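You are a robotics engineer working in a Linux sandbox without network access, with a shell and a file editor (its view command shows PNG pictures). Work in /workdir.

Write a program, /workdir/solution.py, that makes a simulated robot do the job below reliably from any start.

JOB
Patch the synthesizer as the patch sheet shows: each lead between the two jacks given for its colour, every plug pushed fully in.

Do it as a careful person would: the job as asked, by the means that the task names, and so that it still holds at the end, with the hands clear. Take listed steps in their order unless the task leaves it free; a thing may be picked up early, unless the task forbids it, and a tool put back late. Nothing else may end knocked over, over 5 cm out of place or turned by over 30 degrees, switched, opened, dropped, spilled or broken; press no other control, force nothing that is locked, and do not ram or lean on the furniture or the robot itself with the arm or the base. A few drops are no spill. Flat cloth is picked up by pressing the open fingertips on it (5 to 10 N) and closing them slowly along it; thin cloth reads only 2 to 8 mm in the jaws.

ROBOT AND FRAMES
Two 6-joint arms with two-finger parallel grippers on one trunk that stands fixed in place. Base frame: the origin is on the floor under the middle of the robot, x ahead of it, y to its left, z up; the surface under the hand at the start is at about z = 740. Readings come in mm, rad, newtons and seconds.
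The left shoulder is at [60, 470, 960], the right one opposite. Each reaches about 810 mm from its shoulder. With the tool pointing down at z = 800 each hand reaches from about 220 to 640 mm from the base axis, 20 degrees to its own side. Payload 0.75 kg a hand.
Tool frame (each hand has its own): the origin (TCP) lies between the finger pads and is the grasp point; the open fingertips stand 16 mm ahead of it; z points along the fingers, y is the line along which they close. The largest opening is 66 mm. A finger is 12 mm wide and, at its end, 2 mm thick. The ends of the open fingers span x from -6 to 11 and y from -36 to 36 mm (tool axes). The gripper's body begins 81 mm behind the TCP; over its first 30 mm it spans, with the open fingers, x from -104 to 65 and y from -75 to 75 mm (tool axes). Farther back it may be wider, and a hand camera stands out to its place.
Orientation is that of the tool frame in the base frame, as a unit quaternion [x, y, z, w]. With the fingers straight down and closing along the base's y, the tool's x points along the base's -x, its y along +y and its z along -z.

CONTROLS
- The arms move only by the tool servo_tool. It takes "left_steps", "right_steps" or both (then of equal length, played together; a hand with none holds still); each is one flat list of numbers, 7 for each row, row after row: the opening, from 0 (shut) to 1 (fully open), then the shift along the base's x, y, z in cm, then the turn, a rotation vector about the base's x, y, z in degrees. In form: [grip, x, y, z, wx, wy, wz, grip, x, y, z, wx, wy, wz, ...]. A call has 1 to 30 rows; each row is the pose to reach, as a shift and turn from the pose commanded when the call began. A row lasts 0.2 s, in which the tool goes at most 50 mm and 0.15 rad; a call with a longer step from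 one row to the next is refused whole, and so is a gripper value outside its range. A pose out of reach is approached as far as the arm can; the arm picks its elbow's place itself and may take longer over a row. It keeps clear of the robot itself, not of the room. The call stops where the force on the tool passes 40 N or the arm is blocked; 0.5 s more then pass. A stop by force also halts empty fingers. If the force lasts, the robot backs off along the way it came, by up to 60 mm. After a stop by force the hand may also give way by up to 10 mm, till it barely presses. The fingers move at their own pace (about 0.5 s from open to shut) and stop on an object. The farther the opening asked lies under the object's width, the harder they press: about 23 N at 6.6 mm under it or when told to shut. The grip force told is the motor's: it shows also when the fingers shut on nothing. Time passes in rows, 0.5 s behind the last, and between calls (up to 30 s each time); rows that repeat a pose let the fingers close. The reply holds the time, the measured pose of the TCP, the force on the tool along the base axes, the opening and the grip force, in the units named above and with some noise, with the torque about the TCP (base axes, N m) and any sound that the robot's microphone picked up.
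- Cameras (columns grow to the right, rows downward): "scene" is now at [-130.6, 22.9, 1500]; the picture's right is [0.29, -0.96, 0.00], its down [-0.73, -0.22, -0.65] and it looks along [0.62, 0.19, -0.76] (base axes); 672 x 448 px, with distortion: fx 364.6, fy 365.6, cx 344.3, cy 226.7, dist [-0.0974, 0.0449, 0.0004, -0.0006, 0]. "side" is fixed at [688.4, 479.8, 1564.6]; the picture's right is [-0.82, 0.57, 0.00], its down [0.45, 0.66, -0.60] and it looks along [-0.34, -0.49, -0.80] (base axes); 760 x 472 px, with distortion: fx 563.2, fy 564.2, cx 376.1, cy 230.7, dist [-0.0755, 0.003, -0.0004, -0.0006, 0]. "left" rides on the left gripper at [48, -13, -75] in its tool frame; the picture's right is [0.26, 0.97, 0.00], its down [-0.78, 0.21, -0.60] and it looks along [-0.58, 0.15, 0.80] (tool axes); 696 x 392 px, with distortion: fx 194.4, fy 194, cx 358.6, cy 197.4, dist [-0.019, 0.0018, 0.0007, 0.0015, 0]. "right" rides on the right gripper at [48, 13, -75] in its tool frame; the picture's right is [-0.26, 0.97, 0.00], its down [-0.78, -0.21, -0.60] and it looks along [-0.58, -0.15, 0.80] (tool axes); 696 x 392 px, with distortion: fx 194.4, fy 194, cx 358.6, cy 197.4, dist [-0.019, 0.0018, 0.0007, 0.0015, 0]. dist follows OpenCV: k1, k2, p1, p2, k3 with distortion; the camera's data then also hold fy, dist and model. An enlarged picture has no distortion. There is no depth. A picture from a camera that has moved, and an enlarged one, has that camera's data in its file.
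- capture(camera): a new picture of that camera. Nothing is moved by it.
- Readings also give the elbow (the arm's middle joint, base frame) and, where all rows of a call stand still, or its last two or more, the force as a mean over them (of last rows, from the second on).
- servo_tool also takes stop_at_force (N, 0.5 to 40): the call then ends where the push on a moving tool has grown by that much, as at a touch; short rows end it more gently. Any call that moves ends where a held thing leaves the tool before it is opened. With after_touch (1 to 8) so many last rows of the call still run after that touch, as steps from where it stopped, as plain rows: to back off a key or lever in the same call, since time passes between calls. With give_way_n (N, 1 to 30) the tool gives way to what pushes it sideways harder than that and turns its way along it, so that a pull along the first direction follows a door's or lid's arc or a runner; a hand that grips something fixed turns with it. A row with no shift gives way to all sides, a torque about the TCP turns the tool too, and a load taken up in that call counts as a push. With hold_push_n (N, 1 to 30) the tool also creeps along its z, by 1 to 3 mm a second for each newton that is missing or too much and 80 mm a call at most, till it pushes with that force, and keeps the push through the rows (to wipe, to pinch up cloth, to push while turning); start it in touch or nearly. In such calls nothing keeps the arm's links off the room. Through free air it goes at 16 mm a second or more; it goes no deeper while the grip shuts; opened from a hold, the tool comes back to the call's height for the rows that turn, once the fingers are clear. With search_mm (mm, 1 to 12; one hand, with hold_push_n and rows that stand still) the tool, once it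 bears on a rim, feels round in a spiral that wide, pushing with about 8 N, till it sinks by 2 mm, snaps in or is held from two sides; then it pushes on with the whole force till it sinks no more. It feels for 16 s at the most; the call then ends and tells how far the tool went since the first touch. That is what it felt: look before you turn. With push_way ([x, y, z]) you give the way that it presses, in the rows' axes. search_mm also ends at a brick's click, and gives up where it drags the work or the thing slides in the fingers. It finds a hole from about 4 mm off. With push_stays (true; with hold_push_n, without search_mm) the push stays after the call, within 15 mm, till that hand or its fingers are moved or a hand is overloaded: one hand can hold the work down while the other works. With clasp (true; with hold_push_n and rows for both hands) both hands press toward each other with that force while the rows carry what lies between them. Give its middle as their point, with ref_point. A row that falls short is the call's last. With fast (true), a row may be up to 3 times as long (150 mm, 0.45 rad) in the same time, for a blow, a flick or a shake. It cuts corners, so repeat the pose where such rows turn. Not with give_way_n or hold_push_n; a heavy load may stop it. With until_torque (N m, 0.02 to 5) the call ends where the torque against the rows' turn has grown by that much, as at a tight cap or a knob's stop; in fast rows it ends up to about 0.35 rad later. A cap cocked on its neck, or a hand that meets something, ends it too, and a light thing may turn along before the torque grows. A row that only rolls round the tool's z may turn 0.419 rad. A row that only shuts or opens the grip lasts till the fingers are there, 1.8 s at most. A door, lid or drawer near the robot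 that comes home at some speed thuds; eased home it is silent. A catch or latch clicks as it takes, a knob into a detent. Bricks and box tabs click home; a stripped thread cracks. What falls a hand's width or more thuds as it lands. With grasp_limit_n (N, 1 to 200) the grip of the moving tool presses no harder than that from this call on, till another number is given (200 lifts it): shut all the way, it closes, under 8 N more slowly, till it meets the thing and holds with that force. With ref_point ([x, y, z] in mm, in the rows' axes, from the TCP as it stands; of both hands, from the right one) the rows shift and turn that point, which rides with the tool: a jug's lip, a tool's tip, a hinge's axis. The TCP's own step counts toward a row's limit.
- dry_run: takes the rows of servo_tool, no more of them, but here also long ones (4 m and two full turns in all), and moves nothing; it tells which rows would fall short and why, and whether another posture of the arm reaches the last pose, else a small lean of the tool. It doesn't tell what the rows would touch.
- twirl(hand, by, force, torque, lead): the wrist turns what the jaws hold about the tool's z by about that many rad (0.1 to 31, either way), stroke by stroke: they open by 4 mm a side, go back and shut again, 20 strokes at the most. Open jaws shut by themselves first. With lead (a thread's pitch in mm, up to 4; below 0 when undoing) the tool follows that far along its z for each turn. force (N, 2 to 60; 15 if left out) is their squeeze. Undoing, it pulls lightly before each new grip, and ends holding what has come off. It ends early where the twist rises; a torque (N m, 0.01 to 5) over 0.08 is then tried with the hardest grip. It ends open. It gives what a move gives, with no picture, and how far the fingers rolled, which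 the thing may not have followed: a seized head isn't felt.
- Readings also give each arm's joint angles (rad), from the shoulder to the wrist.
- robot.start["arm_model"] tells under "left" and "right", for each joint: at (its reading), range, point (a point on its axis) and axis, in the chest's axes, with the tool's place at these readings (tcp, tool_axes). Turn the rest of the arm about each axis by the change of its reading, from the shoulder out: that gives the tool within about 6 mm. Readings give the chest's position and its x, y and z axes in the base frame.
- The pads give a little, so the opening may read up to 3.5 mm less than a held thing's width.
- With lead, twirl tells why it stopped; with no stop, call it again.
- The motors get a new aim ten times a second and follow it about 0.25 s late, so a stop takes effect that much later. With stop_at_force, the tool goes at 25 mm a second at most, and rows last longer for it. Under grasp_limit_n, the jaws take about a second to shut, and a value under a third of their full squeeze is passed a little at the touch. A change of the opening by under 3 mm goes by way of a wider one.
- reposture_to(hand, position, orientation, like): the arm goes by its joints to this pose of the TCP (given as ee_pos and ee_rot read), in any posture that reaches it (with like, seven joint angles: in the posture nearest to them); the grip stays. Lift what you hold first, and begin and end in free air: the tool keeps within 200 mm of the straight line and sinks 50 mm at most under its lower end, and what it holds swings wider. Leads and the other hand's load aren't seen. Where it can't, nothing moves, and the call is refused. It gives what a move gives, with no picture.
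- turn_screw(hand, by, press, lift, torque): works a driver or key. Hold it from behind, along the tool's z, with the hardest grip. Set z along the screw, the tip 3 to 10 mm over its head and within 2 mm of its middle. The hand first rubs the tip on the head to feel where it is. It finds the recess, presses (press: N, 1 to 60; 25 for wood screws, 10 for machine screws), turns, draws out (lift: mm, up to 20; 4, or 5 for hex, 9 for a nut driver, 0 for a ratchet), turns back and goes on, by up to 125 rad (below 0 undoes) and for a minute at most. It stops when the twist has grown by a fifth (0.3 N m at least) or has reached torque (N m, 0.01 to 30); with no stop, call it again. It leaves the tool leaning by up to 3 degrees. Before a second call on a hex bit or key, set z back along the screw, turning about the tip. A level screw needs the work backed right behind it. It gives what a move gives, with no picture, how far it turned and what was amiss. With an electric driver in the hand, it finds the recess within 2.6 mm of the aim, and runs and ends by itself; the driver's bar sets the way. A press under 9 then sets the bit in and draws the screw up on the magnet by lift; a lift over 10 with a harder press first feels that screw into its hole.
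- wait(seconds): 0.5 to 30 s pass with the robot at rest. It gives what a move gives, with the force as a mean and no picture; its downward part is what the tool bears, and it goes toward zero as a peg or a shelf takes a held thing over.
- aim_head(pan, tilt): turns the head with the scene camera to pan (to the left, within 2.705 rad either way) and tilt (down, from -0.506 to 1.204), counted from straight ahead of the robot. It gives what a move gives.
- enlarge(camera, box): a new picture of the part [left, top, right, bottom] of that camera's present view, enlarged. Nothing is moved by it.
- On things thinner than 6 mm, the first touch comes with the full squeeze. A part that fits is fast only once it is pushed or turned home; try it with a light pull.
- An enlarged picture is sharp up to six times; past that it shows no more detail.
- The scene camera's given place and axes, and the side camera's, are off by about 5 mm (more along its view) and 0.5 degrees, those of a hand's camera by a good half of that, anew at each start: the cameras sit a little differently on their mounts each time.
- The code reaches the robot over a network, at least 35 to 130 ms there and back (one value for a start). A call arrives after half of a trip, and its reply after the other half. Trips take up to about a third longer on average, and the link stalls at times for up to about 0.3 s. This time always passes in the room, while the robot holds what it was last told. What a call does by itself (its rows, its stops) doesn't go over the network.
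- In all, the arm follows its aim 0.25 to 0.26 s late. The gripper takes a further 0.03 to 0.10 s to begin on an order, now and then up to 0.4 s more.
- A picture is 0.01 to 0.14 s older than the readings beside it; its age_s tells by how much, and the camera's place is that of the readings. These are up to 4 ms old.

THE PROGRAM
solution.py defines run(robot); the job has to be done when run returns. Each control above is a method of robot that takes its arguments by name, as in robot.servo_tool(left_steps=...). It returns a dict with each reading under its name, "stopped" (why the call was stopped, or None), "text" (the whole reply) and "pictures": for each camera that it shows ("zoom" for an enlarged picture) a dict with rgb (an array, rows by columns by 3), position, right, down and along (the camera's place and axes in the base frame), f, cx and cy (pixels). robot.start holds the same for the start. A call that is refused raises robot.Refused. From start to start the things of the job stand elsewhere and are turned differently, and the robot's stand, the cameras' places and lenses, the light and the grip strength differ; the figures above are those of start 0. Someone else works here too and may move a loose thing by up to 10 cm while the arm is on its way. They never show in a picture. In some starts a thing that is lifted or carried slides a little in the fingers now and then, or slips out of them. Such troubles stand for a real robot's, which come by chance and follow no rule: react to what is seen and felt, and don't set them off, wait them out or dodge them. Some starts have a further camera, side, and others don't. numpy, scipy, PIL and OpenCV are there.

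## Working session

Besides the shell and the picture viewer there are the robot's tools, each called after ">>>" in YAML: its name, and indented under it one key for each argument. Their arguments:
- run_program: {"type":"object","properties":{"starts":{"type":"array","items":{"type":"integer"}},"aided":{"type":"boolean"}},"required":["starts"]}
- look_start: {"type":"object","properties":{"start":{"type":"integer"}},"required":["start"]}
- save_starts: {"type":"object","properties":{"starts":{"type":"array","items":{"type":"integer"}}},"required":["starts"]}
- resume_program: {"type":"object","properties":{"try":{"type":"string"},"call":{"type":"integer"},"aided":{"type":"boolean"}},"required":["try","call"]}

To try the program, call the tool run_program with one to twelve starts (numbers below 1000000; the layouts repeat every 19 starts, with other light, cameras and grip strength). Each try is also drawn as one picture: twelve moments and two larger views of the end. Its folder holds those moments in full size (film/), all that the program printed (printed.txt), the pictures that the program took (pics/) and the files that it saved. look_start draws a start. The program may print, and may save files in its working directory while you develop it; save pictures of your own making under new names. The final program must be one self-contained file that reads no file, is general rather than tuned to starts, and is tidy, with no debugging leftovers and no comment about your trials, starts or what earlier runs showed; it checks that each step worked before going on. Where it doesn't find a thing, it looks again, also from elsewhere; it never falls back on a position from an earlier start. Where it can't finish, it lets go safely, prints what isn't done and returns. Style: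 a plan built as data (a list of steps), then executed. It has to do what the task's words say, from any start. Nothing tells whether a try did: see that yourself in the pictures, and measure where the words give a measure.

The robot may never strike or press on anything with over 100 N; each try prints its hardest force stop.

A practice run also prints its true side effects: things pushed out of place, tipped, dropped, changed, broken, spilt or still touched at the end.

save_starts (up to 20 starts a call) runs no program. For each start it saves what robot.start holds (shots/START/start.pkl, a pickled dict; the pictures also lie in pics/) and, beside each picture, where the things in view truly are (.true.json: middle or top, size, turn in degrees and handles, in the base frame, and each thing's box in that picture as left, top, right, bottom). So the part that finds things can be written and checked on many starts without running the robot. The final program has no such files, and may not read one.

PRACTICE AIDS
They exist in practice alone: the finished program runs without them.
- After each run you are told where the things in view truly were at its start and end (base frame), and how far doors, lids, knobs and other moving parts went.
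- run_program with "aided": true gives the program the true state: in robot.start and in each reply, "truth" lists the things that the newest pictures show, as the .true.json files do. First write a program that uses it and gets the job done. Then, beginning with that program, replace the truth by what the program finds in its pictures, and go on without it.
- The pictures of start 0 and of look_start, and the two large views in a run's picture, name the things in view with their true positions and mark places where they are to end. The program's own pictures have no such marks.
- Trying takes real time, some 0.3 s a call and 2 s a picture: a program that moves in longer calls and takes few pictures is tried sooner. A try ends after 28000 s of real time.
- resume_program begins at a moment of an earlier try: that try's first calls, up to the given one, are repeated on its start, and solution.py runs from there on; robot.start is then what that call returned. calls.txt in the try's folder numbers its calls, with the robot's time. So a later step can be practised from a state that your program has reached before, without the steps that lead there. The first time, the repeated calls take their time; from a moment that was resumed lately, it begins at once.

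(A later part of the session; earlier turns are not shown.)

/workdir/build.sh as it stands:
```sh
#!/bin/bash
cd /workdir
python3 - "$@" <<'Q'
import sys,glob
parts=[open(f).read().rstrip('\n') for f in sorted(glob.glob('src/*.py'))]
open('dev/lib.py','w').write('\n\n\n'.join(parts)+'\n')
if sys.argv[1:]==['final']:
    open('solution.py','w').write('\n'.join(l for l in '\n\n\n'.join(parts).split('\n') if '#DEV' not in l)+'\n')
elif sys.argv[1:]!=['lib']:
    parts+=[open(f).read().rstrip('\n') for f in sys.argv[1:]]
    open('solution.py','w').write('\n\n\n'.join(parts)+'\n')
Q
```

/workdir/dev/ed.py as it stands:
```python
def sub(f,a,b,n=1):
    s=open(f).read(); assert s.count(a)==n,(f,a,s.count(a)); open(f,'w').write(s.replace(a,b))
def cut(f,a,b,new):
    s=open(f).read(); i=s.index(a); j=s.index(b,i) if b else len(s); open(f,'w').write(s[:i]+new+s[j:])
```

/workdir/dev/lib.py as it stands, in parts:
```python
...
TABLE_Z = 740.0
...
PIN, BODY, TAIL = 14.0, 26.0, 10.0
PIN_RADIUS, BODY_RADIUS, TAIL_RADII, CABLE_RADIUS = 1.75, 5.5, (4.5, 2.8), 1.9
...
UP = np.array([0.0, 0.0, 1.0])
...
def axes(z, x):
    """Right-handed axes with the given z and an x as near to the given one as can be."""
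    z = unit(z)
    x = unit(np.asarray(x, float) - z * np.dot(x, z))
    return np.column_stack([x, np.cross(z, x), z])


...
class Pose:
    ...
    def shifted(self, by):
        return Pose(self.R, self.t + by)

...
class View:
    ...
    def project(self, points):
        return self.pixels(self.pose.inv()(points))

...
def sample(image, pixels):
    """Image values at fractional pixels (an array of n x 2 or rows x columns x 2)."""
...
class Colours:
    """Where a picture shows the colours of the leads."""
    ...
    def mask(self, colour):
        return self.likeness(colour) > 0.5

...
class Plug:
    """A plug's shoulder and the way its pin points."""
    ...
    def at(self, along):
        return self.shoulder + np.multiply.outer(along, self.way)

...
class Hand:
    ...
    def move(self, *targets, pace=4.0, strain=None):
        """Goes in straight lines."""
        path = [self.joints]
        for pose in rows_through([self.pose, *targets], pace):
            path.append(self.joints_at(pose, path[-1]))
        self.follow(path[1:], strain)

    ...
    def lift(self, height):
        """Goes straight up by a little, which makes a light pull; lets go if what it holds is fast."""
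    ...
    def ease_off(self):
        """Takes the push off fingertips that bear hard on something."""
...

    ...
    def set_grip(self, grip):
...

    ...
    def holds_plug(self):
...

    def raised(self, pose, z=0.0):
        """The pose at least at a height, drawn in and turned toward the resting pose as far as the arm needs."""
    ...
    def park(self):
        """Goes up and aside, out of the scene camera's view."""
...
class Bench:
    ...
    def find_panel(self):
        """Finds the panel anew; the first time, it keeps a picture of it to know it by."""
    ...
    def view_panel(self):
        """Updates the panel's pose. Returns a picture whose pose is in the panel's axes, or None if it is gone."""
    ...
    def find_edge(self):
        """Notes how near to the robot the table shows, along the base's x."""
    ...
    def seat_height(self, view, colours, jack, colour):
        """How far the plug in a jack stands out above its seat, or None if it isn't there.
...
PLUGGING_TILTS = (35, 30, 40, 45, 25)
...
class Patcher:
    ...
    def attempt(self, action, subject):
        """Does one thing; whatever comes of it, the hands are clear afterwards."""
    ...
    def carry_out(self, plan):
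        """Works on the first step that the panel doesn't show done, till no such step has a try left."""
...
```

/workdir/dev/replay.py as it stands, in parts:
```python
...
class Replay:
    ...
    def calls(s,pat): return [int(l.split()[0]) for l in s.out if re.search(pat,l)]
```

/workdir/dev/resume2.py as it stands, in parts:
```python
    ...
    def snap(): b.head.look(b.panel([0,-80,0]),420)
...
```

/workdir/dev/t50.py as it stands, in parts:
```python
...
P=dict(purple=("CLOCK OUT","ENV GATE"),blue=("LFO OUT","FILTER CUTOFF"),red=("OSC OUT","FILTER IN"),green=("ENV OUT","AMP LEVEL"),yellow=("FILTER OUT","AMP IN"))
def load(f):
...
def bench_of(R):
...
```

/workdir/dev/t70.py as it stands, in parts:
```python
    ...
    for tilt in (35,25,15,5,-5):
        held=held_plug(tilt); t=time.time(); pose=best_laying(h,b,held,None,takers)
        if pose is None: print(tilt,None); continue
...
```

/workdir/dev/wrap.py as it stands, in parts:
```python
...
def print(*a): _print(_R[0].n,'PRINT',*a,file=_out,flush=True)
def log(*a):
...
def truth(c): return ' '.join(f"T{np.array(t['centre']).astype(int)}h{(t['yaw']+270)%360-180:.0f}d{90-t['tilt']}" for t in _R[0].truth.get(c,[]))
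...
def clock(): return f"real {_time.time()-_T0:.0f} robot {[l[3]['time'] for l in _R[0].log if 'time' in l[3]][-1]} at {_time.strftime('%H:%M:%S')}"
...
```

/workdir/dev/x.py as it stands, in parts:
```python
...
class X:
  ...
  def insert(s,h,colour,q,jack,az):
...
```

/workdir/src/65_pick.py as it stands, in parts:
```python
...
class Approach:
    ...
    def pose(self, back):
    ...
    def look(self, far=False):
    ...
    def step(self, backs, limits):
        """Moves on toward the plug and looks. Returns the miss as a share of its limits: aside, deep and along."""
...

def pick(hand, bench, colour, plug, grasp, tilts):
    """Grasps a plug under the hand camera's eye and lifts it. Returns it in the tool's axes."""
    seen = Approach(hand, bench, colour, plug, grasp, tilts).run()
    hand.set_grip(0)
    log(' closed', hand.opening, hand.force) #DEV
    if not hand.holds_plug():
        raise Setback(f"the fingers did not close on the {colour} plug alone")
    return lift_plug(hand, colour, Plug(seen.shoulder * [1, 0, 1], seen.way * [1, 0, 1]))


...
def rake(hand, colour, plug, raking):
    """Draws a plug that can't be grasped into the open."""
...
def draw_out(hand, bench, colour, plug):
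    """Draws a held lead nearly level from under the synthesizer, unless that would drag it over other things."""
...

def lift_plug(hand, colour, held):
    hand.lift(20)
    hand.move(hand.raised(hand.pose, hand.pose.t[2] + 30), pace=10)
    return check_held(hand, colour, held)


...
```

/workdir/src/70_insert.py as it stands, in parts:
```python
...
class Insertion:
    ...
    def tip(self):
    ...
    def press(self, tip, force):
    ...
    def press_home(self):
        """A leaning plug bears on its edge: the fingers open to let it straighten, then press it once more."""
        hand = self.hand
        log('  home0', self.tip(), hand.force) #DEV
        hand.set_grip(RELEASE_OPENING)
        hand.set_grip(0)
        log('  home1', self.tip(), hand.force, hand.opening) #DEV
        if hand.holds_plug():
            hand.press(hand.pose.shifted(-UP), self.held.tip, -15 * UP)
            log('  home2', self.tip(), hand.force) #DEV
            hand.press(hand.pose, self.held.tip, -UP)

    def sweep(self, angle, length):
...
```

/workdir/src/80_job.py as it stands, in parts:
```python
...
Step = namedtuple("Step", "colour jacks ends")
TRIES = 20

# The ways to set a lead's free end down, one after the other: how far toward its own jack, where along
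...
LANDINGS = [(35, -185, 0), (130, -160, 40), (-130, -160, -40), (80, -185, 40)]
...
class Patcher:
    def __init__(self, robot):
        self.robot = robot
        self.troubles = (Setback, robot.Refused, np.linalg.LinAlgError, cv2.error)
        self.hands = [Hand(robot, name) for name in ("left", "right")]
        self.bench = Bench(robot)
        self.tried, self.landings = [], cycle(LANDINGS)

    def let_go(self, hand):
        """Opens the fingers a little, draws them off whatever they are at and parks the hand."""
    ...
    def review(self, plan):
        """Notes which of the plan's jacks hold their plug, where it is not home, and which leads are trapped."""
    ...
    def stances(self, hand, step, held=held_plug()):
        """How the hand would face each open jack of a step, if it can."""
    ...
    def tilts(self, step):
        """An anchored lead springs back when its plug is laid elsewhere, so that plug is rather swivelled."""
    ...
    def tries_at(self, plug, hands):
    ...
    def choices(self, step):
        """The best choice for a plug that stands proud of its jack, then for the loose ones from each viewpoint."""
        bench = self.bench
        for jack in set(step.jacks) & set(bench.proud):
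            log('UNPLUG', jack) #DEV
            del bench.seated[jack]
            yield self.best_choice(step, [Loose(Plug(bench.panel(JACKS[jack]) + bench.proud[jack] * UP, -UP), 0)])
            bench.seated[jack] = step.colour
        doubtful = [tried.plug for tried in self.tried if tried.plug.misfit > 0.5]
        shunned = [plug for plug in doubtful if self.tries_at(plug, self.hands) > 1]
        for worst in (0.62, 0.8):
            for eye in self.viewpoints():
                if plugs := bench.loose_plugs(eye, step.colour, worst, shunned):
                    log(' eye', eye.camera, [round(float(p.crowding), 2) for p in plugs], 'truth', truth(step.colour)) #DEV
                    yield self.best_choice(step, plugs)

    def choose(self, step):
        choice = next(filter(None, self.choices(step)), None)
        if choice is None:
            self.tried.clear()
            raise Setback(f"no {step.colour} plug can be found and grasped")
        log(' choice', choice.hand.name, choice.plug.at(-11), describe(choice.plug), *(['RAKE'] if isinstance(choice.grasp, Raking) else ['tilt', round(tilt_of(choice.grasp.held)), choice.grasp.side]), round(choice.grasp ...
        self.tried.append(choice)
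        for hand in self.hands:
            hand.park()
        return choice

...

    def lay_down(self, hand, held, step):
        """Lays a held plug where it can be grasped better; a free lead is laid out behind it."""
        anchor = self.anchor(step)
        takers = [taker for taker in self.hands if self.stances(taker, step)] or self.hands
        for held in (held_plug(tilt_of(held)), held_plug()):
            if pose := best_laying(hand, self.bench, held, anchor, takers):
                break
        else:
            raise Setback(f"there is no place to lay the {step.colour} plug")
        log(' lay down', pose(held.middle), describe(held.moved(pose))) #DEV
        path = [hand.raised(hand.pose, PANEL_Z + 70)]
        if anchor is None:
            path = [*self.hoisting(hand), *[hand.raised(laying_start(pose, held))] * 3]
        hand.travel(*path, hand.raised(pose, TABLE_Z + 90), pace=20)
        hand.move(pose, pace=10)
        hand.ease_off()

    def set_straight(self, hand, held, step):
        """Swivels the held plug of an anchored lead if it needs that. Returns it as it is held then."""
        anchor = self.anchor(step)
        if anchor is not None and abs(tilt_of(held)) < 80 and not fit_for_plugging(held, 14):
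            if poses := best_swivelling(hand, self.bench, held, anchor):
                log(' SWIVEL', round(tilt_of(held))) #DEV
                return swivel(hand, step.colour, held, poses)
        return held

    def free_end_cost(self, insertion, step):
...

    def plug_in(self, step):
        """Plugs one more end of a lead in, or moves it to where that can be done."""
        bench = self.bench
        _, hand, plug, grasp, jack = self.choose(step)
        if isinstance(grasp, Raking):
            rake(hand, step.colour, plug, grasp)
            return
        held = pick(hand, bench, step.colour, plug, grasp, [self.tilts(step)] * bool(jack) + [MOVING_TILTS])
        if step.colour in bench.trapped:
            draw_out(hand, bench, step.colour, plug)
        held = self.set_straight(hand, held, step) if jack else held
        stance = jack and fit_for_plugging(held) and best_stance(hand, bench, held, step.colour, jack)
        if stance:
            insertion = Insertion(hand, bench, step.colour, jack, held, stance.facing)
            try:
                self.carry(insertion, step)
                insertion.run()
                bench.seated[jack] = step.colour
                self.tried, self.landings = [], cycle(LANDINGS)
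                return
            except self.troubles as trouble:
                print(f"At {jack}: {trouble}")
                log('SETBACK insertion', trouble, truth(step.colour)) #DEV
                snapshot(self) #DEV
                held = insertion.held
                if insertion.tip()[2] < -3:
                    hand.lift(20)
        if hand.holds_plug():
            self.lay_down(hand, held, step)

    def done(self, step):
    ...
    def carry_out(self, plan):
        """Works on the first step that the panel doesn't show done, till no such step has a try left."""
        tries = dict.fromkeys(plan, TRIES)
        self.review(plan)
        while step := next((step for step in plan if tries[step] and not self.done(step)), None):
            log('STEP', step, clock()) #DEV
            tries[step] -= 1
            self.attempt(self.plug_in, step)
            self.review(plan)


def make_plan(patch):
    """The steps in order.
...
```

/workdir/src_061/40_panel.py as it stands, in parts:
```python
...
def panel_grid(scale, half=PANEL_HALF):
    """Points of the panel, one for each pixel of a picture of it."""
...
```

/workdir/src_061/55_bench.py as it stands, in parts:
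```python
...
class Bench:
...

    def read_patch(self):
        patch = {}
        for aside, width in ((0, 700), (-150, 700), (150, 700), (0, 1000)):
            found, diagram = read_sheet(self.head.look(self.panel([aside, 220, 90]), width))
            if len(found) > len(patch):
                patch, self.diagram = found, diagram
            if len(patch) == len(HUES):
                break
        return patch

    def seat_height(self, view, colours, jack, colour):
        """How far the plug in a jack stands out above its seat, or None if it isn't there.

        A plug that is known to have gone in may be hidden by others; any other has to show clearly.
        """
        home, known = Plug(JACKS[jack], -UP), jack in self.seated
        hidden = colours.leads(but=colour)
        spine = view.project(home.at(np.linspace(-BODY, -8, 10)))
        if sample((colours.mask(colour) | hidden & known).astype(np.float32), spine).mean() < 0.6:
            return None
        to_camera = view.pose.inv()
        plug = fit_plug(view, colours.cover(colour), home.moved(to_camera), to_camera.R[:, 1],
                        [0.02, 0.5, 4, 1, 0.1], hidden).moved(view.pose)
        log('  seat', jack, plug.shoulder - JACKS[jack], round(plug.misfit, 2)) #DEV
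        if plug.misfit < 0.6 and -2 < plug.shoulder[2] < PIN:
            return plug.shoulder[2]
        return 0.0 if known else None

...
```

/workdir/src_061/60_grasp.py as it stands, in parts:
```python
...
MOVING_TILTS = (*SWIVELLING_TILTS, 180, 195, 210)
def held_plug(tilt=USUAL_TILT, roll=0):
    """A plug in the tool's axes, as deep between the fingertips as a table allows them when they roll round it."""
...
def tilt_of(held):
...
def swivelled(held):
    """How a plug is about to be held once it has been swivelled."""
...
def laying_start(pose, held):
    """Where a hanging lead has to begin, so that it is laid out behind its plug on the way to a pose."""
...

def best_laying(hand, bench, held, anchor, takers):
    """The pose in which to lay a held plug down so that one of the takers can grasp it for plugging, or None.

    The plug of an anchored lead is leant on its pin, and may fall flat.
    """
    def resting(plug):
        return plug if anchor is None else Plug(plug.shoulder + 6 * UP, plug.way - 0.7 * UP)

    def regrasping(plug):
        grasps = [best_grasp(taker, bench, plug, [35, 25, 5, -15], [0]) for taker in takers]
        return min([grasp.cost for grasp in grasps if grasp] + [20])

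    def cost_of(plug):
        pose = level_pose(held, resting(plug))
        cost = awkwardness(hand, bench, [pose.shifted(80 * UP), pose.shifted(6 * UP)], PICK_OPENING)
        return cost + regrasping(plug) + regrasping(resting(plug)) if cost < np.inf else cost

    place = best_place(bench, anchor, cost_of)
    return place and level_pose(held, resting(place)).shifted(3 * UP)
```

View /workdir/v/a.png

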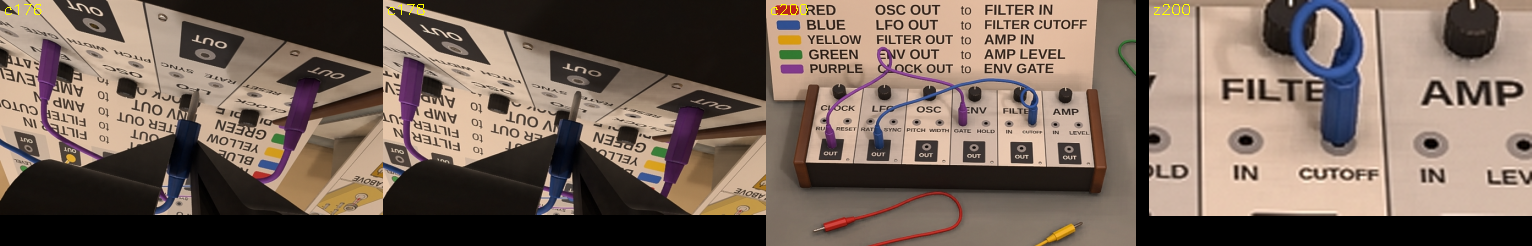

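```bash
cd /workdir && cat > dev/t71.py <<'E'
import sys,pickle; sys.path.insert(0,'dev')
from t50 import *
rows=[]
for R in sys.argv[2:]:
    lib.log=lambda *a:None
    b,fs=bench_of(R); calls=[int(l.split()[0]) for l in open(R+'/calls.txt') if 'enlarge' in l]
    j0=json.load(open(fs[1][:-3]+'json'))
    rev=[(n,f) for n,f in zip(calls,fs) if (lambda j:j['position']==j0['position'] and abs(j['f']-j0['f'])<25 and np.dot(j['along'],j0['along'])>0.999 and abs(j['cx']-j0['cx'])<40 and abs(j['cy']-j0['cy'])<40)(json.load(open(f[:-3]+'json')))]
    for n,f in (rev if '328' in R else rev[-1:]+rev[-7:-6]):
        b.head.f=f; lib.log=lambda *a:None; v=b.view_panel()
        if v is None: continue
        c=Colours(v.rgb); b.seated={j:k for k in P for j in P[k]}
        lib.log=lambda _,j,d,m:rows.append((R[-12:],n,j,round(float(d[2]),1),float(m),f))
        for j,k in b.seated.items(): b.seat_height(v,c,j,k)
pickle.dump(rows,open(sys.argv[1],'wb'))
E
(time python3 dev/t71.py /tmp/s1.pkl runs/061_* runs/064_* runs/065_*) 2>&1 | grep real & python3 dev/t71.py /tmp/s2.pkl runs/052_* runs/032_*; wait; python3 - <<'E'
import pickle,numpy as np
r=pickle.load(open('/tmp/s1.pkl','rb'))+pickle.load(open('/tmp/s2.pkl','rb')); print(len(r))
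for x in r:
    if x[4]>0.55 or abs(x[3])>1.3: print(x[:5])
print([x[:5] for x in r if '328' in x[0] and x[1]==158])
E
```

```text
real	3m26.187s
944
('061_start302', 481, 'FILTER CUTOFF', -0.3, 0.57)
('061_start302', 244, 'ENV OUT', -1.7, inf)
('061_start303', 482, 'FILTER CUTOFF', -0.6, 0.56)
('061_start303', 241, 'FILTER CUTOFF', -0.7, 0.58)
('061_start305', 463, 'FILTER IN', -0.5, 0.63)
('061_start305', 463, 'ENV OUT', 0.1, 0.65)
('061_start307', 452, 'FILTER CUTOFF', -0.5, 0.68)
('061_start307', 234, 'FILTER CUTOFF', -0.6, 0.72)
('061_start308', 495, 'FILTER IN', -0.3, 0.58)
('061_start308', 282, 'FILTER IN', -0.2, 0.6)
('061_start309', 465, 'FILTER CUTOFF', -0.5, 0.58)
('061_start309', 236, 'FILTER CUTOFF', -0.6, 0.58)
('061_start309', 236, 'ENV OUT', 7.3, inf)
('061_start310', 228, 'FILTER IN', -0.9, 0.6)
('061_start311', 515, 'CLOCK OUT', 0.1, 0.57)
('061_start311', 268, 'CLOCK OUT', -0.0, 0.56)
('061_start311', 268, 'OSC OUT', 0.7, 0.65)
('064_start312', 695, 'FILTER IN', -2.5, 0.46)
('064_start312', 695, 'AMP IN', -0.7, inf)
('064_start313', 491, 'CLOCK OUT', 0.4, 0.56)
('064_start313', 491, 'ENV GATE', -0.3, 0.64)
('064_start313', 491, 'ENV OUT', -0.5, 0.86)
('064_start313', 245, 'CLOCK OUT', 0.4, 0.57)
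('064_start313', 245, 'ENV GATE', -0.6, 0.56)
('064_start314', 230, 'FILTER CUTOFF', -0.6, 0.56)
('064_start315', 423, 'FILTER IN', -0.7, 0.56)
('064_start316', 252, 'FILTER CUTOFF', -0.5, 0.56)
('064_start318', 266, 'ENV OUT', -0.2, inf)
('064_start319', 474, 'ENV GATE', -0.4, 0.56)
('064_start319', 474, 'FILTER CUTOFF', -0.6, 0.59)
('064_start319', 474, 'FILTER IN', -1.6, 0.64)
('064_start319', 474, 'ENV OUT', -0.2, 0.73)
('064_start319', 229, 'FILTER CUTOFF', -0.7, 0.62)
('064_start321', 453, 'FILTER CUTOFF', -0.5, 0.6)
('064_start321', 186, 'FILTER CUTOFF', -0.5, 0.64)
('064_start322', 552, 'FILTER CUTOFF', -0.6, 0.79)
('064_start322', 266, 'FILTER CUTOFF', -0.6, 0.63)
('065_start324', 467, 'FILTER IN', -0.6, 0.58)
('065_start324', 467, 'ENV OUT', 0.4, 0.68)
('065_start326', 474, 'FILTER IN', -3.3, 0.71)
('065_start326', 281, 'FILTER IN', -3.2, 0.69)
('065_start328', 158, 'FILTER CUTOFF', -0.6, 0.81)
('065_start328', 200, 'FILTER CUTOFF', 4.3, 0.7)
('065_start328', 240, 'FILTER CUTOFF', 4.1, 0.57)
('065_start328', 240, 'ENV OUT', 0.9, inf)
('065_start328', 258, 'FILTER CUTOFF', 3.4, 0.56)
('065_start328', 276, 'FILTER CUTOFF', 3.4, 0.54)
('065_start328', 296, 'FILTER CUTOFF', 2.4, 0.55)
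('065_start328', 314, 'FILTER CUTOFF', 2.6, 0.54)
('065_start328', 332, 'FILTER CUTOFF', 2.6, 0.52)
('065_start328', 404, 'FILTER IN', -0.6, 0.63)
('065_start328', 545, 'FILTER IN', -0.6, 0.62)
('065_start328', 690, 'FILTER IN', -0.4, 0.6)
('065_start330', 581, 'FILTER IN', 0.9, 0.79)
('065_start330', 581, 'AMP IN', -0.5, inf)
('065_start331', 539, 'FILTER IN', -0.9, 0.59)
('065_start331', 539, 'AMP IN', -0.8, inf)
('065_start332', 493, 'CLOCK OUT', 0.3, 0.56)
('065_start332', 241, 'CLOCK OUT', 0.3, 0.56)
('065_start333', 489, 'FILTER CUTOFF', -0.5, 0.57)
('065_start333', 489, 'AMP LEVEL', -0.4, 0.59)
('065_start333', 263, 'FILTER CUTOFF', -0.6, 0.56)
('065_start337', 542, 'AMP IN', -0.5, inf)
('052_start224', 461, 'FILTER CUTOFF', -0.3, 0.6)
('052_start224', 254, 'FILTER CUTOFF', -0.7, 0.56)
('052_start226', 434, 'FILTER CUTOFF', -0.5, 0.56)
('052_start226', 209, 'FILTER CUTOFF', -0.5, 0.58)
('052_start227', 455, 'FILTER CUTOFF', -0.2, 0.59)
('052_start227', 222, 'FILTER CUTOFF', -0.4, 0.63)
('052_start230', 321, 'FILTER CUTOFF', -0.4, 0.66)
('052_start232', 243, 'FILTER IN', -0.5, 0.59)
('032_start100', 358, 'FILTER CUTOFF', -0.6, 0.6)
('032_start101', 431, 'FILTER IN', -0.8, 0.7)
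('032_start101', 431, 'AMP LEVEL', -0.2, 0.56)
('032_start101', 260, 'FILTER IN', -0.8, 0.76)
('032_start102', 530, 'FILTER IN', -2.9, 0.82)
('032_start102', 332, 'OSC OUT', 1.7, 0.65)
('032_start104', 348, 'CLOCK OUT', 0.3, 0.58)
('032_start104', 348, 'ENV GATE', 0.3, 0.57)
('032_start104', 171, 'CLOCK OUT', 0.2, 0.58)
('032_start104', 171, 'ENV OUT', 5.0, inf)
('032_start105', 362, 'FILTER CUTOFF', -0.6, 0.66)
('032_start105', 362, 'AMP LEVEL', -2.6, 0.81)
('032_start105', 184, 'FILTER CUTOFF', -0.6, 0.58)
('032_start108', 370, 'ENV OUT', 0.7, 0.6)
('032_start109', 402, 'ENV GATE', -0.4, inf)
('032_start109', 402, 'ENV OUT', 0.9, 0.6)
('032_start109', 183, 'FILTER CUTOFF', -0.4, 0.69)
('032_start110', 381, 'FILTER IN', -0.1, 1.23)
[('065_start328', 158, 'CLOCK OUT', 0.2, 0.39), ('065_start328', 158, 'ENV GATE', -0.7, 0.5), ('065_start328', 158, 'FILTER CUTOFF', -0.6, 0.81)]
```

```bash
cd /workdir && grep -n -A6 "^def panel_grid" src/40_panel.py && cat dev/ed.py && cat > /tmp/e.py <<'E'
import sys; sys.path.insert(0,'dev')
from ed import sub
sub('src/55_bench.py','''        if plug.misfit < 0.6 and -2 < plug.shoulder[2] < PIN:''','''        if plug.misfit < (1.0 if known else 0.6) and -2 < plug.shoulder[2] < PIN:''',1)
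sub('src/55_bench.py','''    def read_patch(self):''','''    def overhangs(self, colour):
        """Whether a lead reaches the table's front edge, over which its own weight may draw it."""
        view = self.head.look([self.edge + 60, 0, TABLE_Z], 800)
        strip = panel_grid(1, (8, 340)) + [self.edge + 10, 0, TABLE_Z + CABLE_RADIUS]
        shown = sample(Colours(view.rgb).mask(colour).astype(np.float32), view.project(strip)).sum()
        log('  overhang', shown, truth(colour)) #DEV
        return shown > 12

    def read_patch(self):''',1)
sub('src/60_grasp.py','''def best_laying(hand, bench, held, anchor, takers):
    """The pose in which to lay a held plug down so that one of the takers can grasp it for plugging, or None.

    The plug of an anchored lead is leant on its pin, and may fall flat.
    """''','''def best_laying(hand, bench, held, anchor, takers, shunned):
    """The pose in which to lay a held plug down so that one of the takers can grasp it for plugging, or None.

    The plug of an anchored lead is leant on its pin, and may fall flat. A free lead has to be drawn out
    all the way, or it would curl toward the table's edge. Poses near the shunned ones are avoided.
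    """''',1)
sub('src/60_grasp.py','''        return cost + regrasping(plug) + regrasping(resting(plug)) if cost < np.inf else cost
''','''        if cost == np.inf:
            return cost
        if anchor is None:
            start = laying_start(pose, held)
            cost += (np.linalg.norm(hand.raised(start).t - start.t) / 15) ** 2
        cost += 10 * sum(np.linalg.norm(pose.t - other.t) < 60 for other in shunned)
        return cost + regrasping(plug) + regrasping(resting(plug))
''',1)
sub('src/65_pick.py','''def pick(hand, bench, colour, plug, grasp, tilts):
    """Grasps a plug under the hand camera's eye and lifts it. Returns it in the tool's axes."""''','''def seize(hand, bench, colour, plug, grasp, tilts):
    """Grasps a plug under the hand camera's eye. Returns it in the tool's axes."""''',1)
sub('src/65_pick.py','''    return lift_plug(hand, colour, Plug(seen.shoulder * [1, 0, 1], seen.way * [1, 0, 1]))
''','''    return Plug(seen.shoulder * [1, 0, 1], seen.way * [1, 0, 1])


def push_down(hand, held, forces):
    """Presses a held plug deeper into its jack with one force after the other, then eases off."""
    for force in forces:
        hand.press(hand.pose.shifted(-UP), held.tip, -force * UP)
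        log('  push_down', force, hand.pose.t, hand.force, hand.heard[-30:]) #DEV
    hand.press(hand.pose, held.tip, -UP)
''',1)
sub('src/70_insert.py','''            hand.press(hand.pose.shifted(-UP), self.held.tip, -15 * UP)
            log('  home2', self.tip(), hand.force) #DEV
            hand.press(hand.pose, self.held.tip, -UP)
''','''            push_down(hand, self.held, [15])
''',1)
sub('src/80_job.py','''    def lay_down(self, hand, held, step):
        """Lays a held plug where it can be grasped better; a free lead is laid out behind it."""
        anchor = self.anchor(step)
        takers = [taker for taker in self.hands if self.stances(taker, step)] or self.hands
        for held in (held_plug(tilt_of(held)), held_plug()):
            if pose := best_laying(hand, self.bench, held, anchor, takers):
                break
''','''    def lower(self, hand, held, step, shunned):
        """Lowers a held plug to the table; a free lead is laid out behind it. Returns the pose that it chose."""
        anchor = self.anchor(step)
        takers = [taker for taker in self.hands if self.stances(taker, step)] or self.hands
        for held in (held_plug(tilt_of(held)), held_plug()):
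            if pose := best_laying(hand, self.bench, held, anchor, takers, shunned):
                break
''',1)
sub('src/80_job.py','''        hand.move(pose, pace=10)
        hand.ease_off()
''','''        hand.move(pose, pace=10)
        hand.ease_off()
        return pose

    def lay_down(self, hand, held, step):
        """Lays a held plug where it can be grasped better, and anew if its lead could slide off the table."""
        shunned = []
        for _ in range(4):
            shunned.append(self.lower(hand, held, step, shunned))
            if self.anchor(step) is not None or not hand.holds_plug() or not self.bench.overhangs(step.colour):
                return
''',1)
sub('src/80_job.py','''    def plug_in(self, step):
        """Plugs one more end of a lead in, or moves it to where that can be done."""
        bench = self.bench
        _, hand, plug, grasp, jack = self.choose(step)
        if isinstance(grasp, Raking):
            rake(hand, step.colour, plug, grasp)
            return
        held = pick(hand, bench, step.colour, plug, grasp, [self.tilts(step)] * bool(jack) + [MOVING_TILTS])
        if step.colour in bench.trapped:
            draw_out(hand, bench, step.colour, plug)
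''','''    def take_up(self, choice, step):
        """Lifts the chosen plug and returns it as it is held; or returns None if it was dealt with where it is.

        A plug that stands proud of its jack is pushed down, and only drawn out if that has not helped.
        """
        bench, (_, hand, plug, grasp, jack) = self.bench, choice
        if isinstance(grasp, Raking):
            rake(hand, step.colour, plug, grasp)
            return None
        standing = dict.fromkeys(set(step.jacks) & set(bench.proud) - set(bench.seated), step.colour)
        try:
            held = seize(hand, bench, step.colour, plug, grasp, [self.tilts(step)] * bool(jack) + [MOVING_TILTS])
            if standing and self.tries_at(plug, self.hands) % 3 == 1:
                push_down(hand, held, [8, 14, 18])
                return None
            hand.lift(20)
            standing = {}
        finally:
            bench.seated.update(standing)
        held = show_plug(hand, step.colour, held)
        if step.colour in bench.trapped:
            draw_out(hand, bench, step.colour, plug)
        return held

    def plug_in(self, step):
        """Plugs one more end of a lead in, or moves it to where that can be done."""
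        bench, choice = self.bench, self.choose(step)
        hand, jack, held = choice.hand, choice.jack, self.take_up(choice, step)
        if held is None:
            return
''',1)
sub('src/65_pick.py','''    hand.set_grip(0)
    return lift_plug(hand, colour, swivelled(held))''','''    hand.set_grip(0)
    hand.lift(20)
    return show_plug(hand, colour, swivelled(held))''',1)
sub('src/65_pick.py','''def lift_plug(hand, colour, held):
    hand.lift(20)
''','''def show_plug(hand, colour, held):
    """Raises a plug that has come free, and looks how it is held."""
''',1)
sub('src/80_job.py','''        self.tried, self.landings = [], cycle(LANDINGS)

    def let_go''','''        self.tries_left, self.tried, self.landings = {}, [], cycle(LANDINGS)

    def let_go''',1)
sub('src/80_job.py','''            self.tried.clear()
''','''            self.tried.clear()
            self.tries_left[step] -= SEARCH_TRIES
''',1)
sub('src/80_job.py','''        tries = dict.fromkeys(plan, TRIES)
        self.review(plan)
        while step := next((step for step in plan if tries[step] and not self.done(step)), None):
            log('STEP', step, clock()) #DEV
            tries[step] -= 1
''','''        self.tries_left = dict.fromkeys(plan, TRIES)
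        self.review(plan)
        while step := next((step for step in plan if self.tries_left[step] > 0 and not self.done(step)), None):
            log('STEP', step, clock()) #DEV
            self.tries_left[step] -= 1
''',1)
sub('src/80_job.py','''TRIES = 20
''','''
# The tries that a step has, and how many more than one a fruitless search from all viewpoints uses up.
TRIES, SEARCH_TRIES = 20, 3
''',1)
E
python3 /tmp/e.py && ./build.sh lib && grep -n "lift_plug\|[^_]pick(" src/*.py; sed -i 's/None,takers)/None,takers,[])/' dev/t70.py && python3 dev/t70.py
```

```text
6:def panel_grid(scale, half=PANEL_HALF):
7-    """Points of the panel, one for each pixel of a picture of it."""
8-    x, y = np.meshgrid(*[(np.arange(round(2 * h * scale)) + 0.5) / scale - h for h in half])
9-    return np.stack([x, y, 0 * x], -1)
10-
11-
12-def drawn_jacks(scale, half):
def sub(f,a,b,n=1):
    s=open(f).read(); assert s.count(a)==n,(f,a,s.count(a)); open(f,'w').write(s.replace(a,b))
def cut(f,a,b,new):
    s=open(f).read(); i=s.index(a); j=s.index(b,i) if b else len(s); open(f,'w').write(s[:i]+new+s[j:])
216.94322097210483 [487. -55. 792.] [('left', ['ENV OUT']), ('right', ['ENV OUT', 'AMP LEVEL'])]
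35 [367. 101. 757.] 78.0 start [ 336.  -46. 1042.] raised [ 336.  -46. 1042.] 0 0.7
25 [ 311. -303.  758.] -102.0 start [ 342. -156. 1043.] raised [ 342. -156. 1043.] 0 0.8
15 [ 310. -305.  760.] -102.0 start [ 342. -158. 1045.] raised [ 342. -158. 1045.] 0 0.9
5 [ 310. -306.  761.] -102.0 start [ 342. -160. 1046.] raised [ 342. -160. 1046.] 0 1.0
-5 [ 309. -308.  761.] -102.0 start [ 341. -162. 1046.] raised [ 341. -162. 1046.] 0 1.3
```

>>> save_starts:
  starts: [328]

```text
shots/328: start.pkl, pics/000_scene.true.json, pics/000_right.true.json, pics/000_left.true.json, pics/000_side.true.json
```

```bash
cd /workdir && cat > /tmp/body.py <<'E'
for h in p.hands: h.park()
b.find_edge(); b.read_patch()
for h in p.hands: p.attempt(p.calibrate,h)
p.carry_out(plan[:4])
snap()
E
python3 dev/resume2.py 065_start328 purple,blue /tmp/body.py 200
```

```text
(no output)
```

>>> resume_program:
  try: "065_start328"
  call: 200
  aided: true

```text
start 328: the program ran to its end; ended at 575 s after 200 calls; force stops 0; side effects: none; picture: runs/070_start328/film.png
truly, at the start (base frame, mm): red patch lead middle [373.0, 51.0, 742.0]; red plug middle [320.0, 129.0, 745.0], turned 20.0 degrees; red plug middle [361.0, 144.0, 745.0], turned 20.0 degrees; blue patch lead middle [246.0, 41.0, 743.0]; blue plug middle [225.0, 133.0, 745.0], turned -3.0 degrees; blue plug middle [269.0, 131.0, 745.0], turned 0.0 degrees; yellow patch lead middle [312.0, -44.0, 743.0]; yellow plug middle [357.0, -124.0, 745.0], turned -164.0 degrees; yellow plug middle [317.0, -140.0, 745.0], turned -164.0 degrees; green patch lead middle [621.0, -264.0, 742.0]; green plug middle [536.0, -311.0, 745.0], turned 99.0 degrees; green plug middle [529.0, -268.0, 745.0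], turned 99.0 degrees; purple patch lead middle [276.0, -33.0, 744.0]; purple plug middle [267.0, -128.0, 746.0], turned 164.0 degrees; purple plug middle [229.0, -112.0, 746.0], turned 163.0 degrees; clock knob middle [524.0, 148.0, 799.0], turned to 135.0 degrees (shut 0.0, open 270.0)
truly, at the end (base frame, mm): red patch lead middle [368.0, 52.0, 742.0]; red plug middle [320.0, 130.0, 746.0], turned 19.0 degrees; red plug middle [361.0, 147.0, 746.0], turned 18.0 degrees; blue patch lead middle [461.0, -22.0, 843.0]; blue plug middle [460.0, -92.0, 803.0], turned -55.0 degrees; blue plug middle [437.0, 93.0, 803.0], turned 90.0 degrees; yellow patch lead middle [292.0, -53.0, 742.0]; yellow plug middle [353.0, -124.0, 746.0], turned -150.0 degrees; yellow plug middle [315.0, -145.0, 746.0], turned -153.0 degrees; green patch lead middle [621.0, -264.0, 742.0]; green plug middle [536.0, -311.0, 745.0], turned 99.0 degrees; green plug middle [529.0, -268.0, 745.0], turned 99.0 degrees; purple patch lead middle [477.0, 74.0, 858.0]; purple plug middle [443.0, 149.0, 803.0], turned 89.0 degrees; purple plug middle [465.0, -8.0, 803.0], turned 78.0 degrees; filter knob middle [500.0, -82.0, 799.0], turned to 135.0 degrees (shut 0.0, open 270.0)
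truly, parts that move: clock knob turns from 0 (shut) to 270 (open) degrees: 135 at the start, 135 to 135 on the way, 135 at the end; lfo knob turns from 0 (shut) to 270 (open) degrees: 135 at the start, 135 to 135 on the way, 135 at the end; filter knob turns from 0 (shut) to 270 (open) degrees: 135 at the start, 135 to 135 on the way, 135 at the end; brown mailer left inner wall turns from 90 (shut) to 0 (open) degrees: 0 at the start, 0 to 0 on the way, 0 at the end; brown mailer left outer wall turns from 90 (shut) to 0 (open) degrees: -0 at the start, -0 to -0 on the way, -0 at the end; envelope knob turns from 0 (shut) to 270 (open) degrees: 135 at the start, 135 to 135 on the way, 135 at the end
```

```bash
cd /workdir; grep -E "GONE|STEP|UNPLUG|choice|push_down|SETBACK|closed|seat FILTER C|END|Error|rror:" runs/068*/out.txt | cut -c1-170
```

```text
grep: runs/068*/out.txt: No such file or directory
```

```bash
cd /workdir && grep -E "GONE|STEP|UNPLUG|choice|push_down|SETBACK|closed|seat FILTER C|END|Error|rror:|CAPPED|lift|lay down" runs/070*/out.txt | cut -c1-170
```

```text
26   seat FILTER CUTOFF [-0.7 -0.   4.1] 0.57
26 GONE set() {'FILTER CUTOFF': 4.086915384982831}
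26 STEP Step(colour='blue', jacks=('LFO OUT', 'FILTER CUTOFF'), ends=2) real 257 robot 324.0 at 08:46:12
26 UNPLUG FILTER CUTOFF
26  choice right [474.2 -84.1 807.1] h-180d90 tilt 35 [0. 1. 0.] 0.3 FILTER CUTOFF
33  closed 9.1 [-6.1 -5.8  5.6]
34   push_down 8 [467.3 -83.4 814.3] [-10.6  -7.2  14.6] 
35   push_down 14 [467.3 -83.4 814.2] [-6.4 -3.4 18. ] 
36   push_down 18 [467.3 -83.5 814. ] [-6.9 -4.8 25.5] 
46   seat FILTER CUTOFF [-0.7 -0.   3.4] 0.72
46 GONE set() {'FILTER CUTOFF': 3.439230792813646}
46 STEP Step(colour='blue', jacks=('LFO OUT', 'FILTER CUTOFF'), ends=2) real 286 robot 353.5 at 08:46:41
46 UNPLUG FILTER CUTOFF
46  choice right [474.3 -84.1 806.4] h-180d90 tilt 35 [0. 1. 0.] 0.3 FILTER CUTOFF
53  closed 9.4 [-2.4 -2.5  2.8]
54   lift -19.5 [  7.1  11.1 -14.9]
56 SETBACK the plug in the right hand does not come up T[480 -89 803]h33d89 T[443  93 803]h-175d89
65   seat FILTER CUTOFF [-0.7 -0.   3.5] 0.73
65 GONE set() {'FILTER CUTOFF': 3.5206912097854683}
65 STEP Step(colour='blue', jacks=('LFO OUT', 'FILTER CUTOFF'), ends=2) real 315 robot 380.7 at 08:47:10
65 UNPLUG FILTER CUTOFF
65  choice left [470.8 -84.9 806.5] h-180d90 tilt 35 [0.5 0.9 0. ] 1.0 FILTER CUTOFF
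72  closed 9.7 [-5.9  7.3  4.2]
73   lift -19.1 [  9.1 -16.  -11.6]
75 SETBACK the plug in the left hand does not come up T[477 -90 803]h34d89 T[442  93 803]h-176d89
84   seat FILTER CUTOFF [-0.5  0.   3.4] 0.53
84 GONE set() {'FILTER CUTOFF': 3.393238613372546}
84 STEP Step(colour='blue', jacks=('LFO OUT', 'FILTER CUTOFF'), ends=2) real 342 robot 408.9 at 08:47:37
84 UNPLUG FILTER CUTOFF
84  choice right [468.7 -84.5 806.4] h-180d90 tilt 35 [0. 1. 0.] 0.3 FILTER CUTOFF
91  closed 9.2 [-7.8 -4.8  6.9]
92   push_down 8 [460.7 -83.9 815.6] [-6.7 -5.9 12.5] 
93   push_down 14 [460.8 -83.9 815.4] [-8.8 -6.  17.1] 
94   push_down 18 [460.8 -83.9 815.3] [-9.5 -5.3 20.4] 
104   seat FILTER CUTOFF [-0.6 -0.   3.5] 0.72
104 GONE set() {'FILTER CUTOFF': 3.526296825634745}
104 STEP Step(colour='blue', jacks=('LFO OUT', 'FILTER CUTOFF'), ends=2) real 373 robot 437.7 at 08:48:08
104 UNPLUG FILTER CUTOFF
104  choice left [468.8 -84.4 806.5] h-180d90 tilt 35 [0.5 0.9 0. ] 1.0 FILTER CUTOFF
111  closed 9.5 [-5.4  8.8  2.6]
112   lift -19.4 [  8.4 -14.5 -12.5]
114 SETBACK the plug in the left hand does not come up T[475 -90 803]h35d89 T[441  93 803]h-177d89
123   seat FILTER CUTOFF [-0.5 -0.   3.4] 0.55
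123 GONE set() {'FILTER CUTOFF': 3.3780287385413885}
123 STEP Step(colour='blue', jacks=('LFO OUT', 'FILTER CUTOFF'), ends=2) real 403 robot 465.8 at 08:48:38
123 UNPLUG FILTER CUTOFF
123  choice right [465.7 -83.7 806.4] h-180d90 tilt 35 [0. 1. 0.] 0.3 FILTER CUTOFF
132  closed 9.1 [-2.9 -3.6  2.1]
133   lift -19.5 [  6.2   9.4 -14.9]
135 SETBACK the plug in the right hand does not come up T[472 -89 803]h35d89 T[440  94 803]h-177d89
144   seat FILTER CUTOFF [-0.6 -0.   3.7] 0.72
144 GONE set() {'FILTER CUTOFF': 3.7133949847675467}
144 STEP Step(colour='blue', jacks=('LFO OUT', 'FILTER CUTOFF'), ends=2) real 434 robot 494.1 at 08:49:09
144 UNPLUG FILTER CUTOFF
144  choice left [459.3 -84.9 806.7] h-180d90 tilt 35 [0.5 0.9 0. ] 0.9 FILTER CUTOFF
151  closed 9.6 [-4.6  6.8  2.8]
152   push_down 8 [455.  -80.5 815.4] [-9.1 10.6 13.3] 
153   push_down 14 [455.1 -81.  815.1] [-8.5 10.9 19.1] 
154   push_down 18 [454.7 -81.  815. ] [-4.9  6.  18.8] 
164   seat FILTER CUTOFF [-0.3 -0.   3.6] 0.58
164 GONE set() {'FILTER CUTOFF': 3.578675873359998}
164 STEP Step(colour='blue', jacks=('LFO OUT', 'FILTER CUTOFF'), ends=2) real 464 robot 523.5 at 08:49:39
164 UNPLUG FILTER CUTOFF
164  choice right [459.4 -84.9 806.6] h-180d90 tilt 35 [0. 1. 0.] 0.2 FILTER CUTOFF
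171  closed 9.0 [-4.  -4.9  4.4]
172   lift -19.4 [  5.7  10.6 -16.6]
174 SETBACK the plug in the right hand does not come up T[465 -91 803]h35d90 T[439  94 803]h-179d89
183   seat FILTER CUTOFF [-0.5 -0.   3.8] 0.61
183 GONE set() {'FILTER CUTOFF': 3.7558480499106963}
183 STEP Step(colour='blue', jacks=('LFO OUT', 'FILTER CUTOFF'), ends=2) real 491 robot 551.4 at 08:50:06
183 UNPLUG FILTER CUTOFF
183  choice right [453.7 -86.4 806.8] h-180d90 tilt 35 [0. 1. 0.] 0.2 FILTER CUTOFF
190  closed 9.2 [-4.6 -4.3  4.2]
191   push_down 8 [445.3 -86.  815.3] [-5.4 -3.2 10.7] 
192   push_down 14 [445.5 -85.8 815.1] [-7.2 -6.2 18.4] 
193   push_down 18 [445.5 -85.8 815. ] [-8.8 -6.3 20.8] 
200 CAPPED
200 END real 288 cpu 39
```

```bash
cd /workdir && cat > /tmp/body.py <<'E'
for h in p.hands: h.park()
h=p.hands[1]; p.attempt(p.calibrate,h)
p.review(plan); step=plan[3]; p.tries_left={step:9}
c=p.choose(step); h=c.hand
held=seize(h,b,'blue',c.plug,c.grasp,[PLUGGING_TILTS]); p0=h.pose
def see(tag):
    h.look(held.at(0),3); log('PULL',tag,h.pose.t-p0.t,h.force,h.opening,truth('blue'),truth('purple'))
see(0)
for F in (8,14,20,26,30):
    h.press(h.pose.shifted(UP),held.tip,F*UP); see(F)
    if h.pose.t[2]>p0.t[2]+6: break
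E
python3 dev/resume2.py 065_start328 purple,blue /tmp/body.py 200
```

```text
(no output)
```

>>> resume_program:
  try: "065_start328"
  call: 200
  aided: true

```text
start 328: the program ran to its end; ended at 323 s after 33 calls; force stops 0; side effects: sy blue a is still touched; sy blue lead is still touched; picture: runs/071_start328/film.png
truly, at the start (base frame, mm): red patch lead middle [373.0, 51.0, 742.0]; red plug middle [320.0, 129.0, 745.0], turned 20.0 degrees; red plug middle [361.0, 144.0, 745.0], turned 20.0 degrees; blue patch lead middle [246.0, 41.0, 743.0]; blue plug middle [225.0, 133.0, 745.0], turned -3.0 degrees; blue plug middle [269.0, 131.0, 745.0], turned 0.0 degrees; yellow patch lead middle [312.0, -44.0, 743.0]; yellow plug middle [357.0, -124.0, 745.0], turned -164.0 degrees; yellow plug middle [317.0, -140.0, 745.0], turned -164.0 degrees; green patch lead middle [621.0, -264.0, 742.0]; green plug middle [536.0, -311.0, 745.0], turned 99.0 degrees; green plug middle [529.0, -268.0, 745.0], turned 99.0 degrees; purple patch lead middle [276.0, -33.0, 744.0]; purple plug middle [267.0, -128.0, 746.0], turned 164.0 degrees; purple plug middle [229.0, -112.0, 746.0], turned 163.0 degrees; clock knob middle [524.0, 148.0, 799.0], turned to 135.0 degrees (shut 0.0, open 270.0)
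truly, at the end (base frame, mm): red patch lead middle [374.0, 52.0, 742.0]; red plug middle [320.0, 130.0, 745.0], turned 23.0 degrees; red plug middle [362.0, 144.0, 745.0], turned 21.0 degrees; blue patch lead middle [485.0, -14.0, 850.0]; blue plug middle [493.0, -86.0, 813.0], turned -55.0 degrees; blue plug middle [446.0, 95.0, 806.0], turned 97.0 degrees; yellow patch lead middle [292.0, -53.0, 742.0]; yellow plug middle [353.0, -124.0, 746.0], turned -150.0 degrees; yellow plug middle [315.0, -145.0, 746.0], turned -153.0 degrees; green patch lead middle [621.0, -264.0, 742.0]; green plug middle [536.0, -311.0, 745.0], turned 99.0 degrees; green plug middle [529.0, -268.0, 745.0], turned 99.0 degrees; purple patch lead middle [489.0, 83.0, 861.0]; purple plug middle [445.0, 151.0, 804.0], turned 97.0 degrees; purple plug middle [487.0, -2.0, 810.0], turned 86.0 degrees; filter knob middle [531.0, -71.0, 808.0], turned to 135.0 degrees (shut 0.0, open 270.0)
truly, parts that move: clock knob turns from 0 (shut) to 270 (open) degrees: 135 at the start, 135 to 135 on the way, 135 at the end; filter knob turns from 0 (shut) to 270 (open) degrees: 135 at the start, 135 to 135 on the way, 135 at the end
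```

```bash
cd /workdir; R=$(ls -d runs/0*_start328 | tail -1); grep -E "PULL|SETBACK|END|rror:|CAPPED" $R/out.txt | cut -c1-190
```

```text
23 PULL 0 [0. 0. 0.] [-11.   -7.4   7.1] 9.3 T[481 -89 803]h35d89 T[443  93 803]h-175d89 T[444 149 803]h-176d90 T[479  -5 803]h173d90
25 PULL 8 [-0.1 -0.1  0.3] [-6.9 -4.2 -7.4] 9.3 T[481 -89 803]h35d89 T[443  93 803]h-175d89 T[444 149 803]h-176d90 T[479  -5 803]h173d90
27 PULL 14 [ 0.2 -0.2  0.3] [ -6.7  -1.8 -11.5] 9.3 T[481 -89 803]h35d89 T[443  93 803]h-175d89 T[444 149 803]h-176d90 T[479  -5 803]h173d90
29 PULL 20 [ 1.2 -0.4  0.3] [ -2.2  -0.6 -18.6] 9.3 T[482 -89 803]h35d89 T[443  93 803]h-175d89 T[444 149 803]h-175d90 T[480  -6 803]h173d90
31 PULL 26 [6.  0.7 3.9] [ -1.9  -2.1 -19.9] 9.3 T[487 -88 807]h35d89 T[445  93 804]h-174d89 T[444 149 803]h-174d90 T[483  -4 805]h174d89
33 PULL 30 [12.   3.3 10.3] [ -0.3  -1.  -20.8] 9.4 T[493 -86 813]h35d88 T[446  95 806]h-173d88 T[445 151 804]h-173d88 T[487  -2 810]h175d87
33 END real 37 cpu 7
```

```bash
cd /workdir && cp src_061/65_pick.py src_061/70_insert.py src/ && cat > /tmp/e.py <<'E'
import sys; sys.path.insert(0,'dev')
from ed import sub,cut
cut('src/80_job.py','    def take_up(self','        held = self.set_straight','''    def plug_in(self, step):
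        """Plugs one more end of a lead in, or moves it to where that can be done."""
        bench = self.bench
        _, hand, plug, grasp, jack = self.choose(step)
        if isinstance(grasp, Raking):
            rake(hand, step.colour, plug, grasp)
            return
        try:
            held = pick(hand, bench, step.colour, plug, grasp, [self.tilts(step)] * bool(jack) + [MOVING_TILTS])
        except self.troubles:
            bench.seated.update(dict.fromkeys(set(step.jacks) & set(bench.proud), step.colour))
            raise
        if step.colour in bench.trapped:
            draw_out(hand, bench, step.colour, plug)
''')
sub('src/80_job.py','''# The tries that a step has, and how many more than one a fruitless search from all viewpoints uses up.
TRIES, SEARCH_TRIES = 20, 3''','''# The tries that a step has, and how many more are used up by one that searches in vain or tugs at the synthesizer.
TRIES, FORFEIT = 20, 2''')
sub('src/80_job.py','-= SEARCH_TRIES','-= FORFEIT')
sub('src/80_job.py','''            del bench.seated[jack]
            yield''','''            self.tries_left[step] -= FORFEIT
            del bench.seated[jack]
            yield''')
E
python3 /tmp/e.py && diff -r src_061 src | grep -v "^Only" | grep -c "^[<>]"
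cat > dev/laytest.py <<'E'
CAP,SETBACKS=330,12
def _run(robot):
    p=Patcher(robot); b=p.bench
    for h in p.hands: h.park()
    b.find_panel(); b.find_edge(); plan=make_plan(b.read_patch()); p.tries_left=dict.fromkeys(plan,20)
    for h in p.hands: p.attempt(p.calibrate,h)
    def move(step):
        _,hand,plug,grasp,jack=p.choose(step)
        held=pick(hand,b,step.colour,plug,grasp,[MOVING_TILTS]); p.lay_down(hand,held,step)
    for i in (8,0,2,8,6,4,0,2):
        p.review(plan); p.attempt(move,plan[i]); p.tried.clear()
        b.head.look([330,0,TABLE_Z],900); log('LAID',plan[i].colour,round(b.edge),truth(plan[i].colour))
E
./build.sh dev/wrap.py dev/laytest.py
```

```text
58
```

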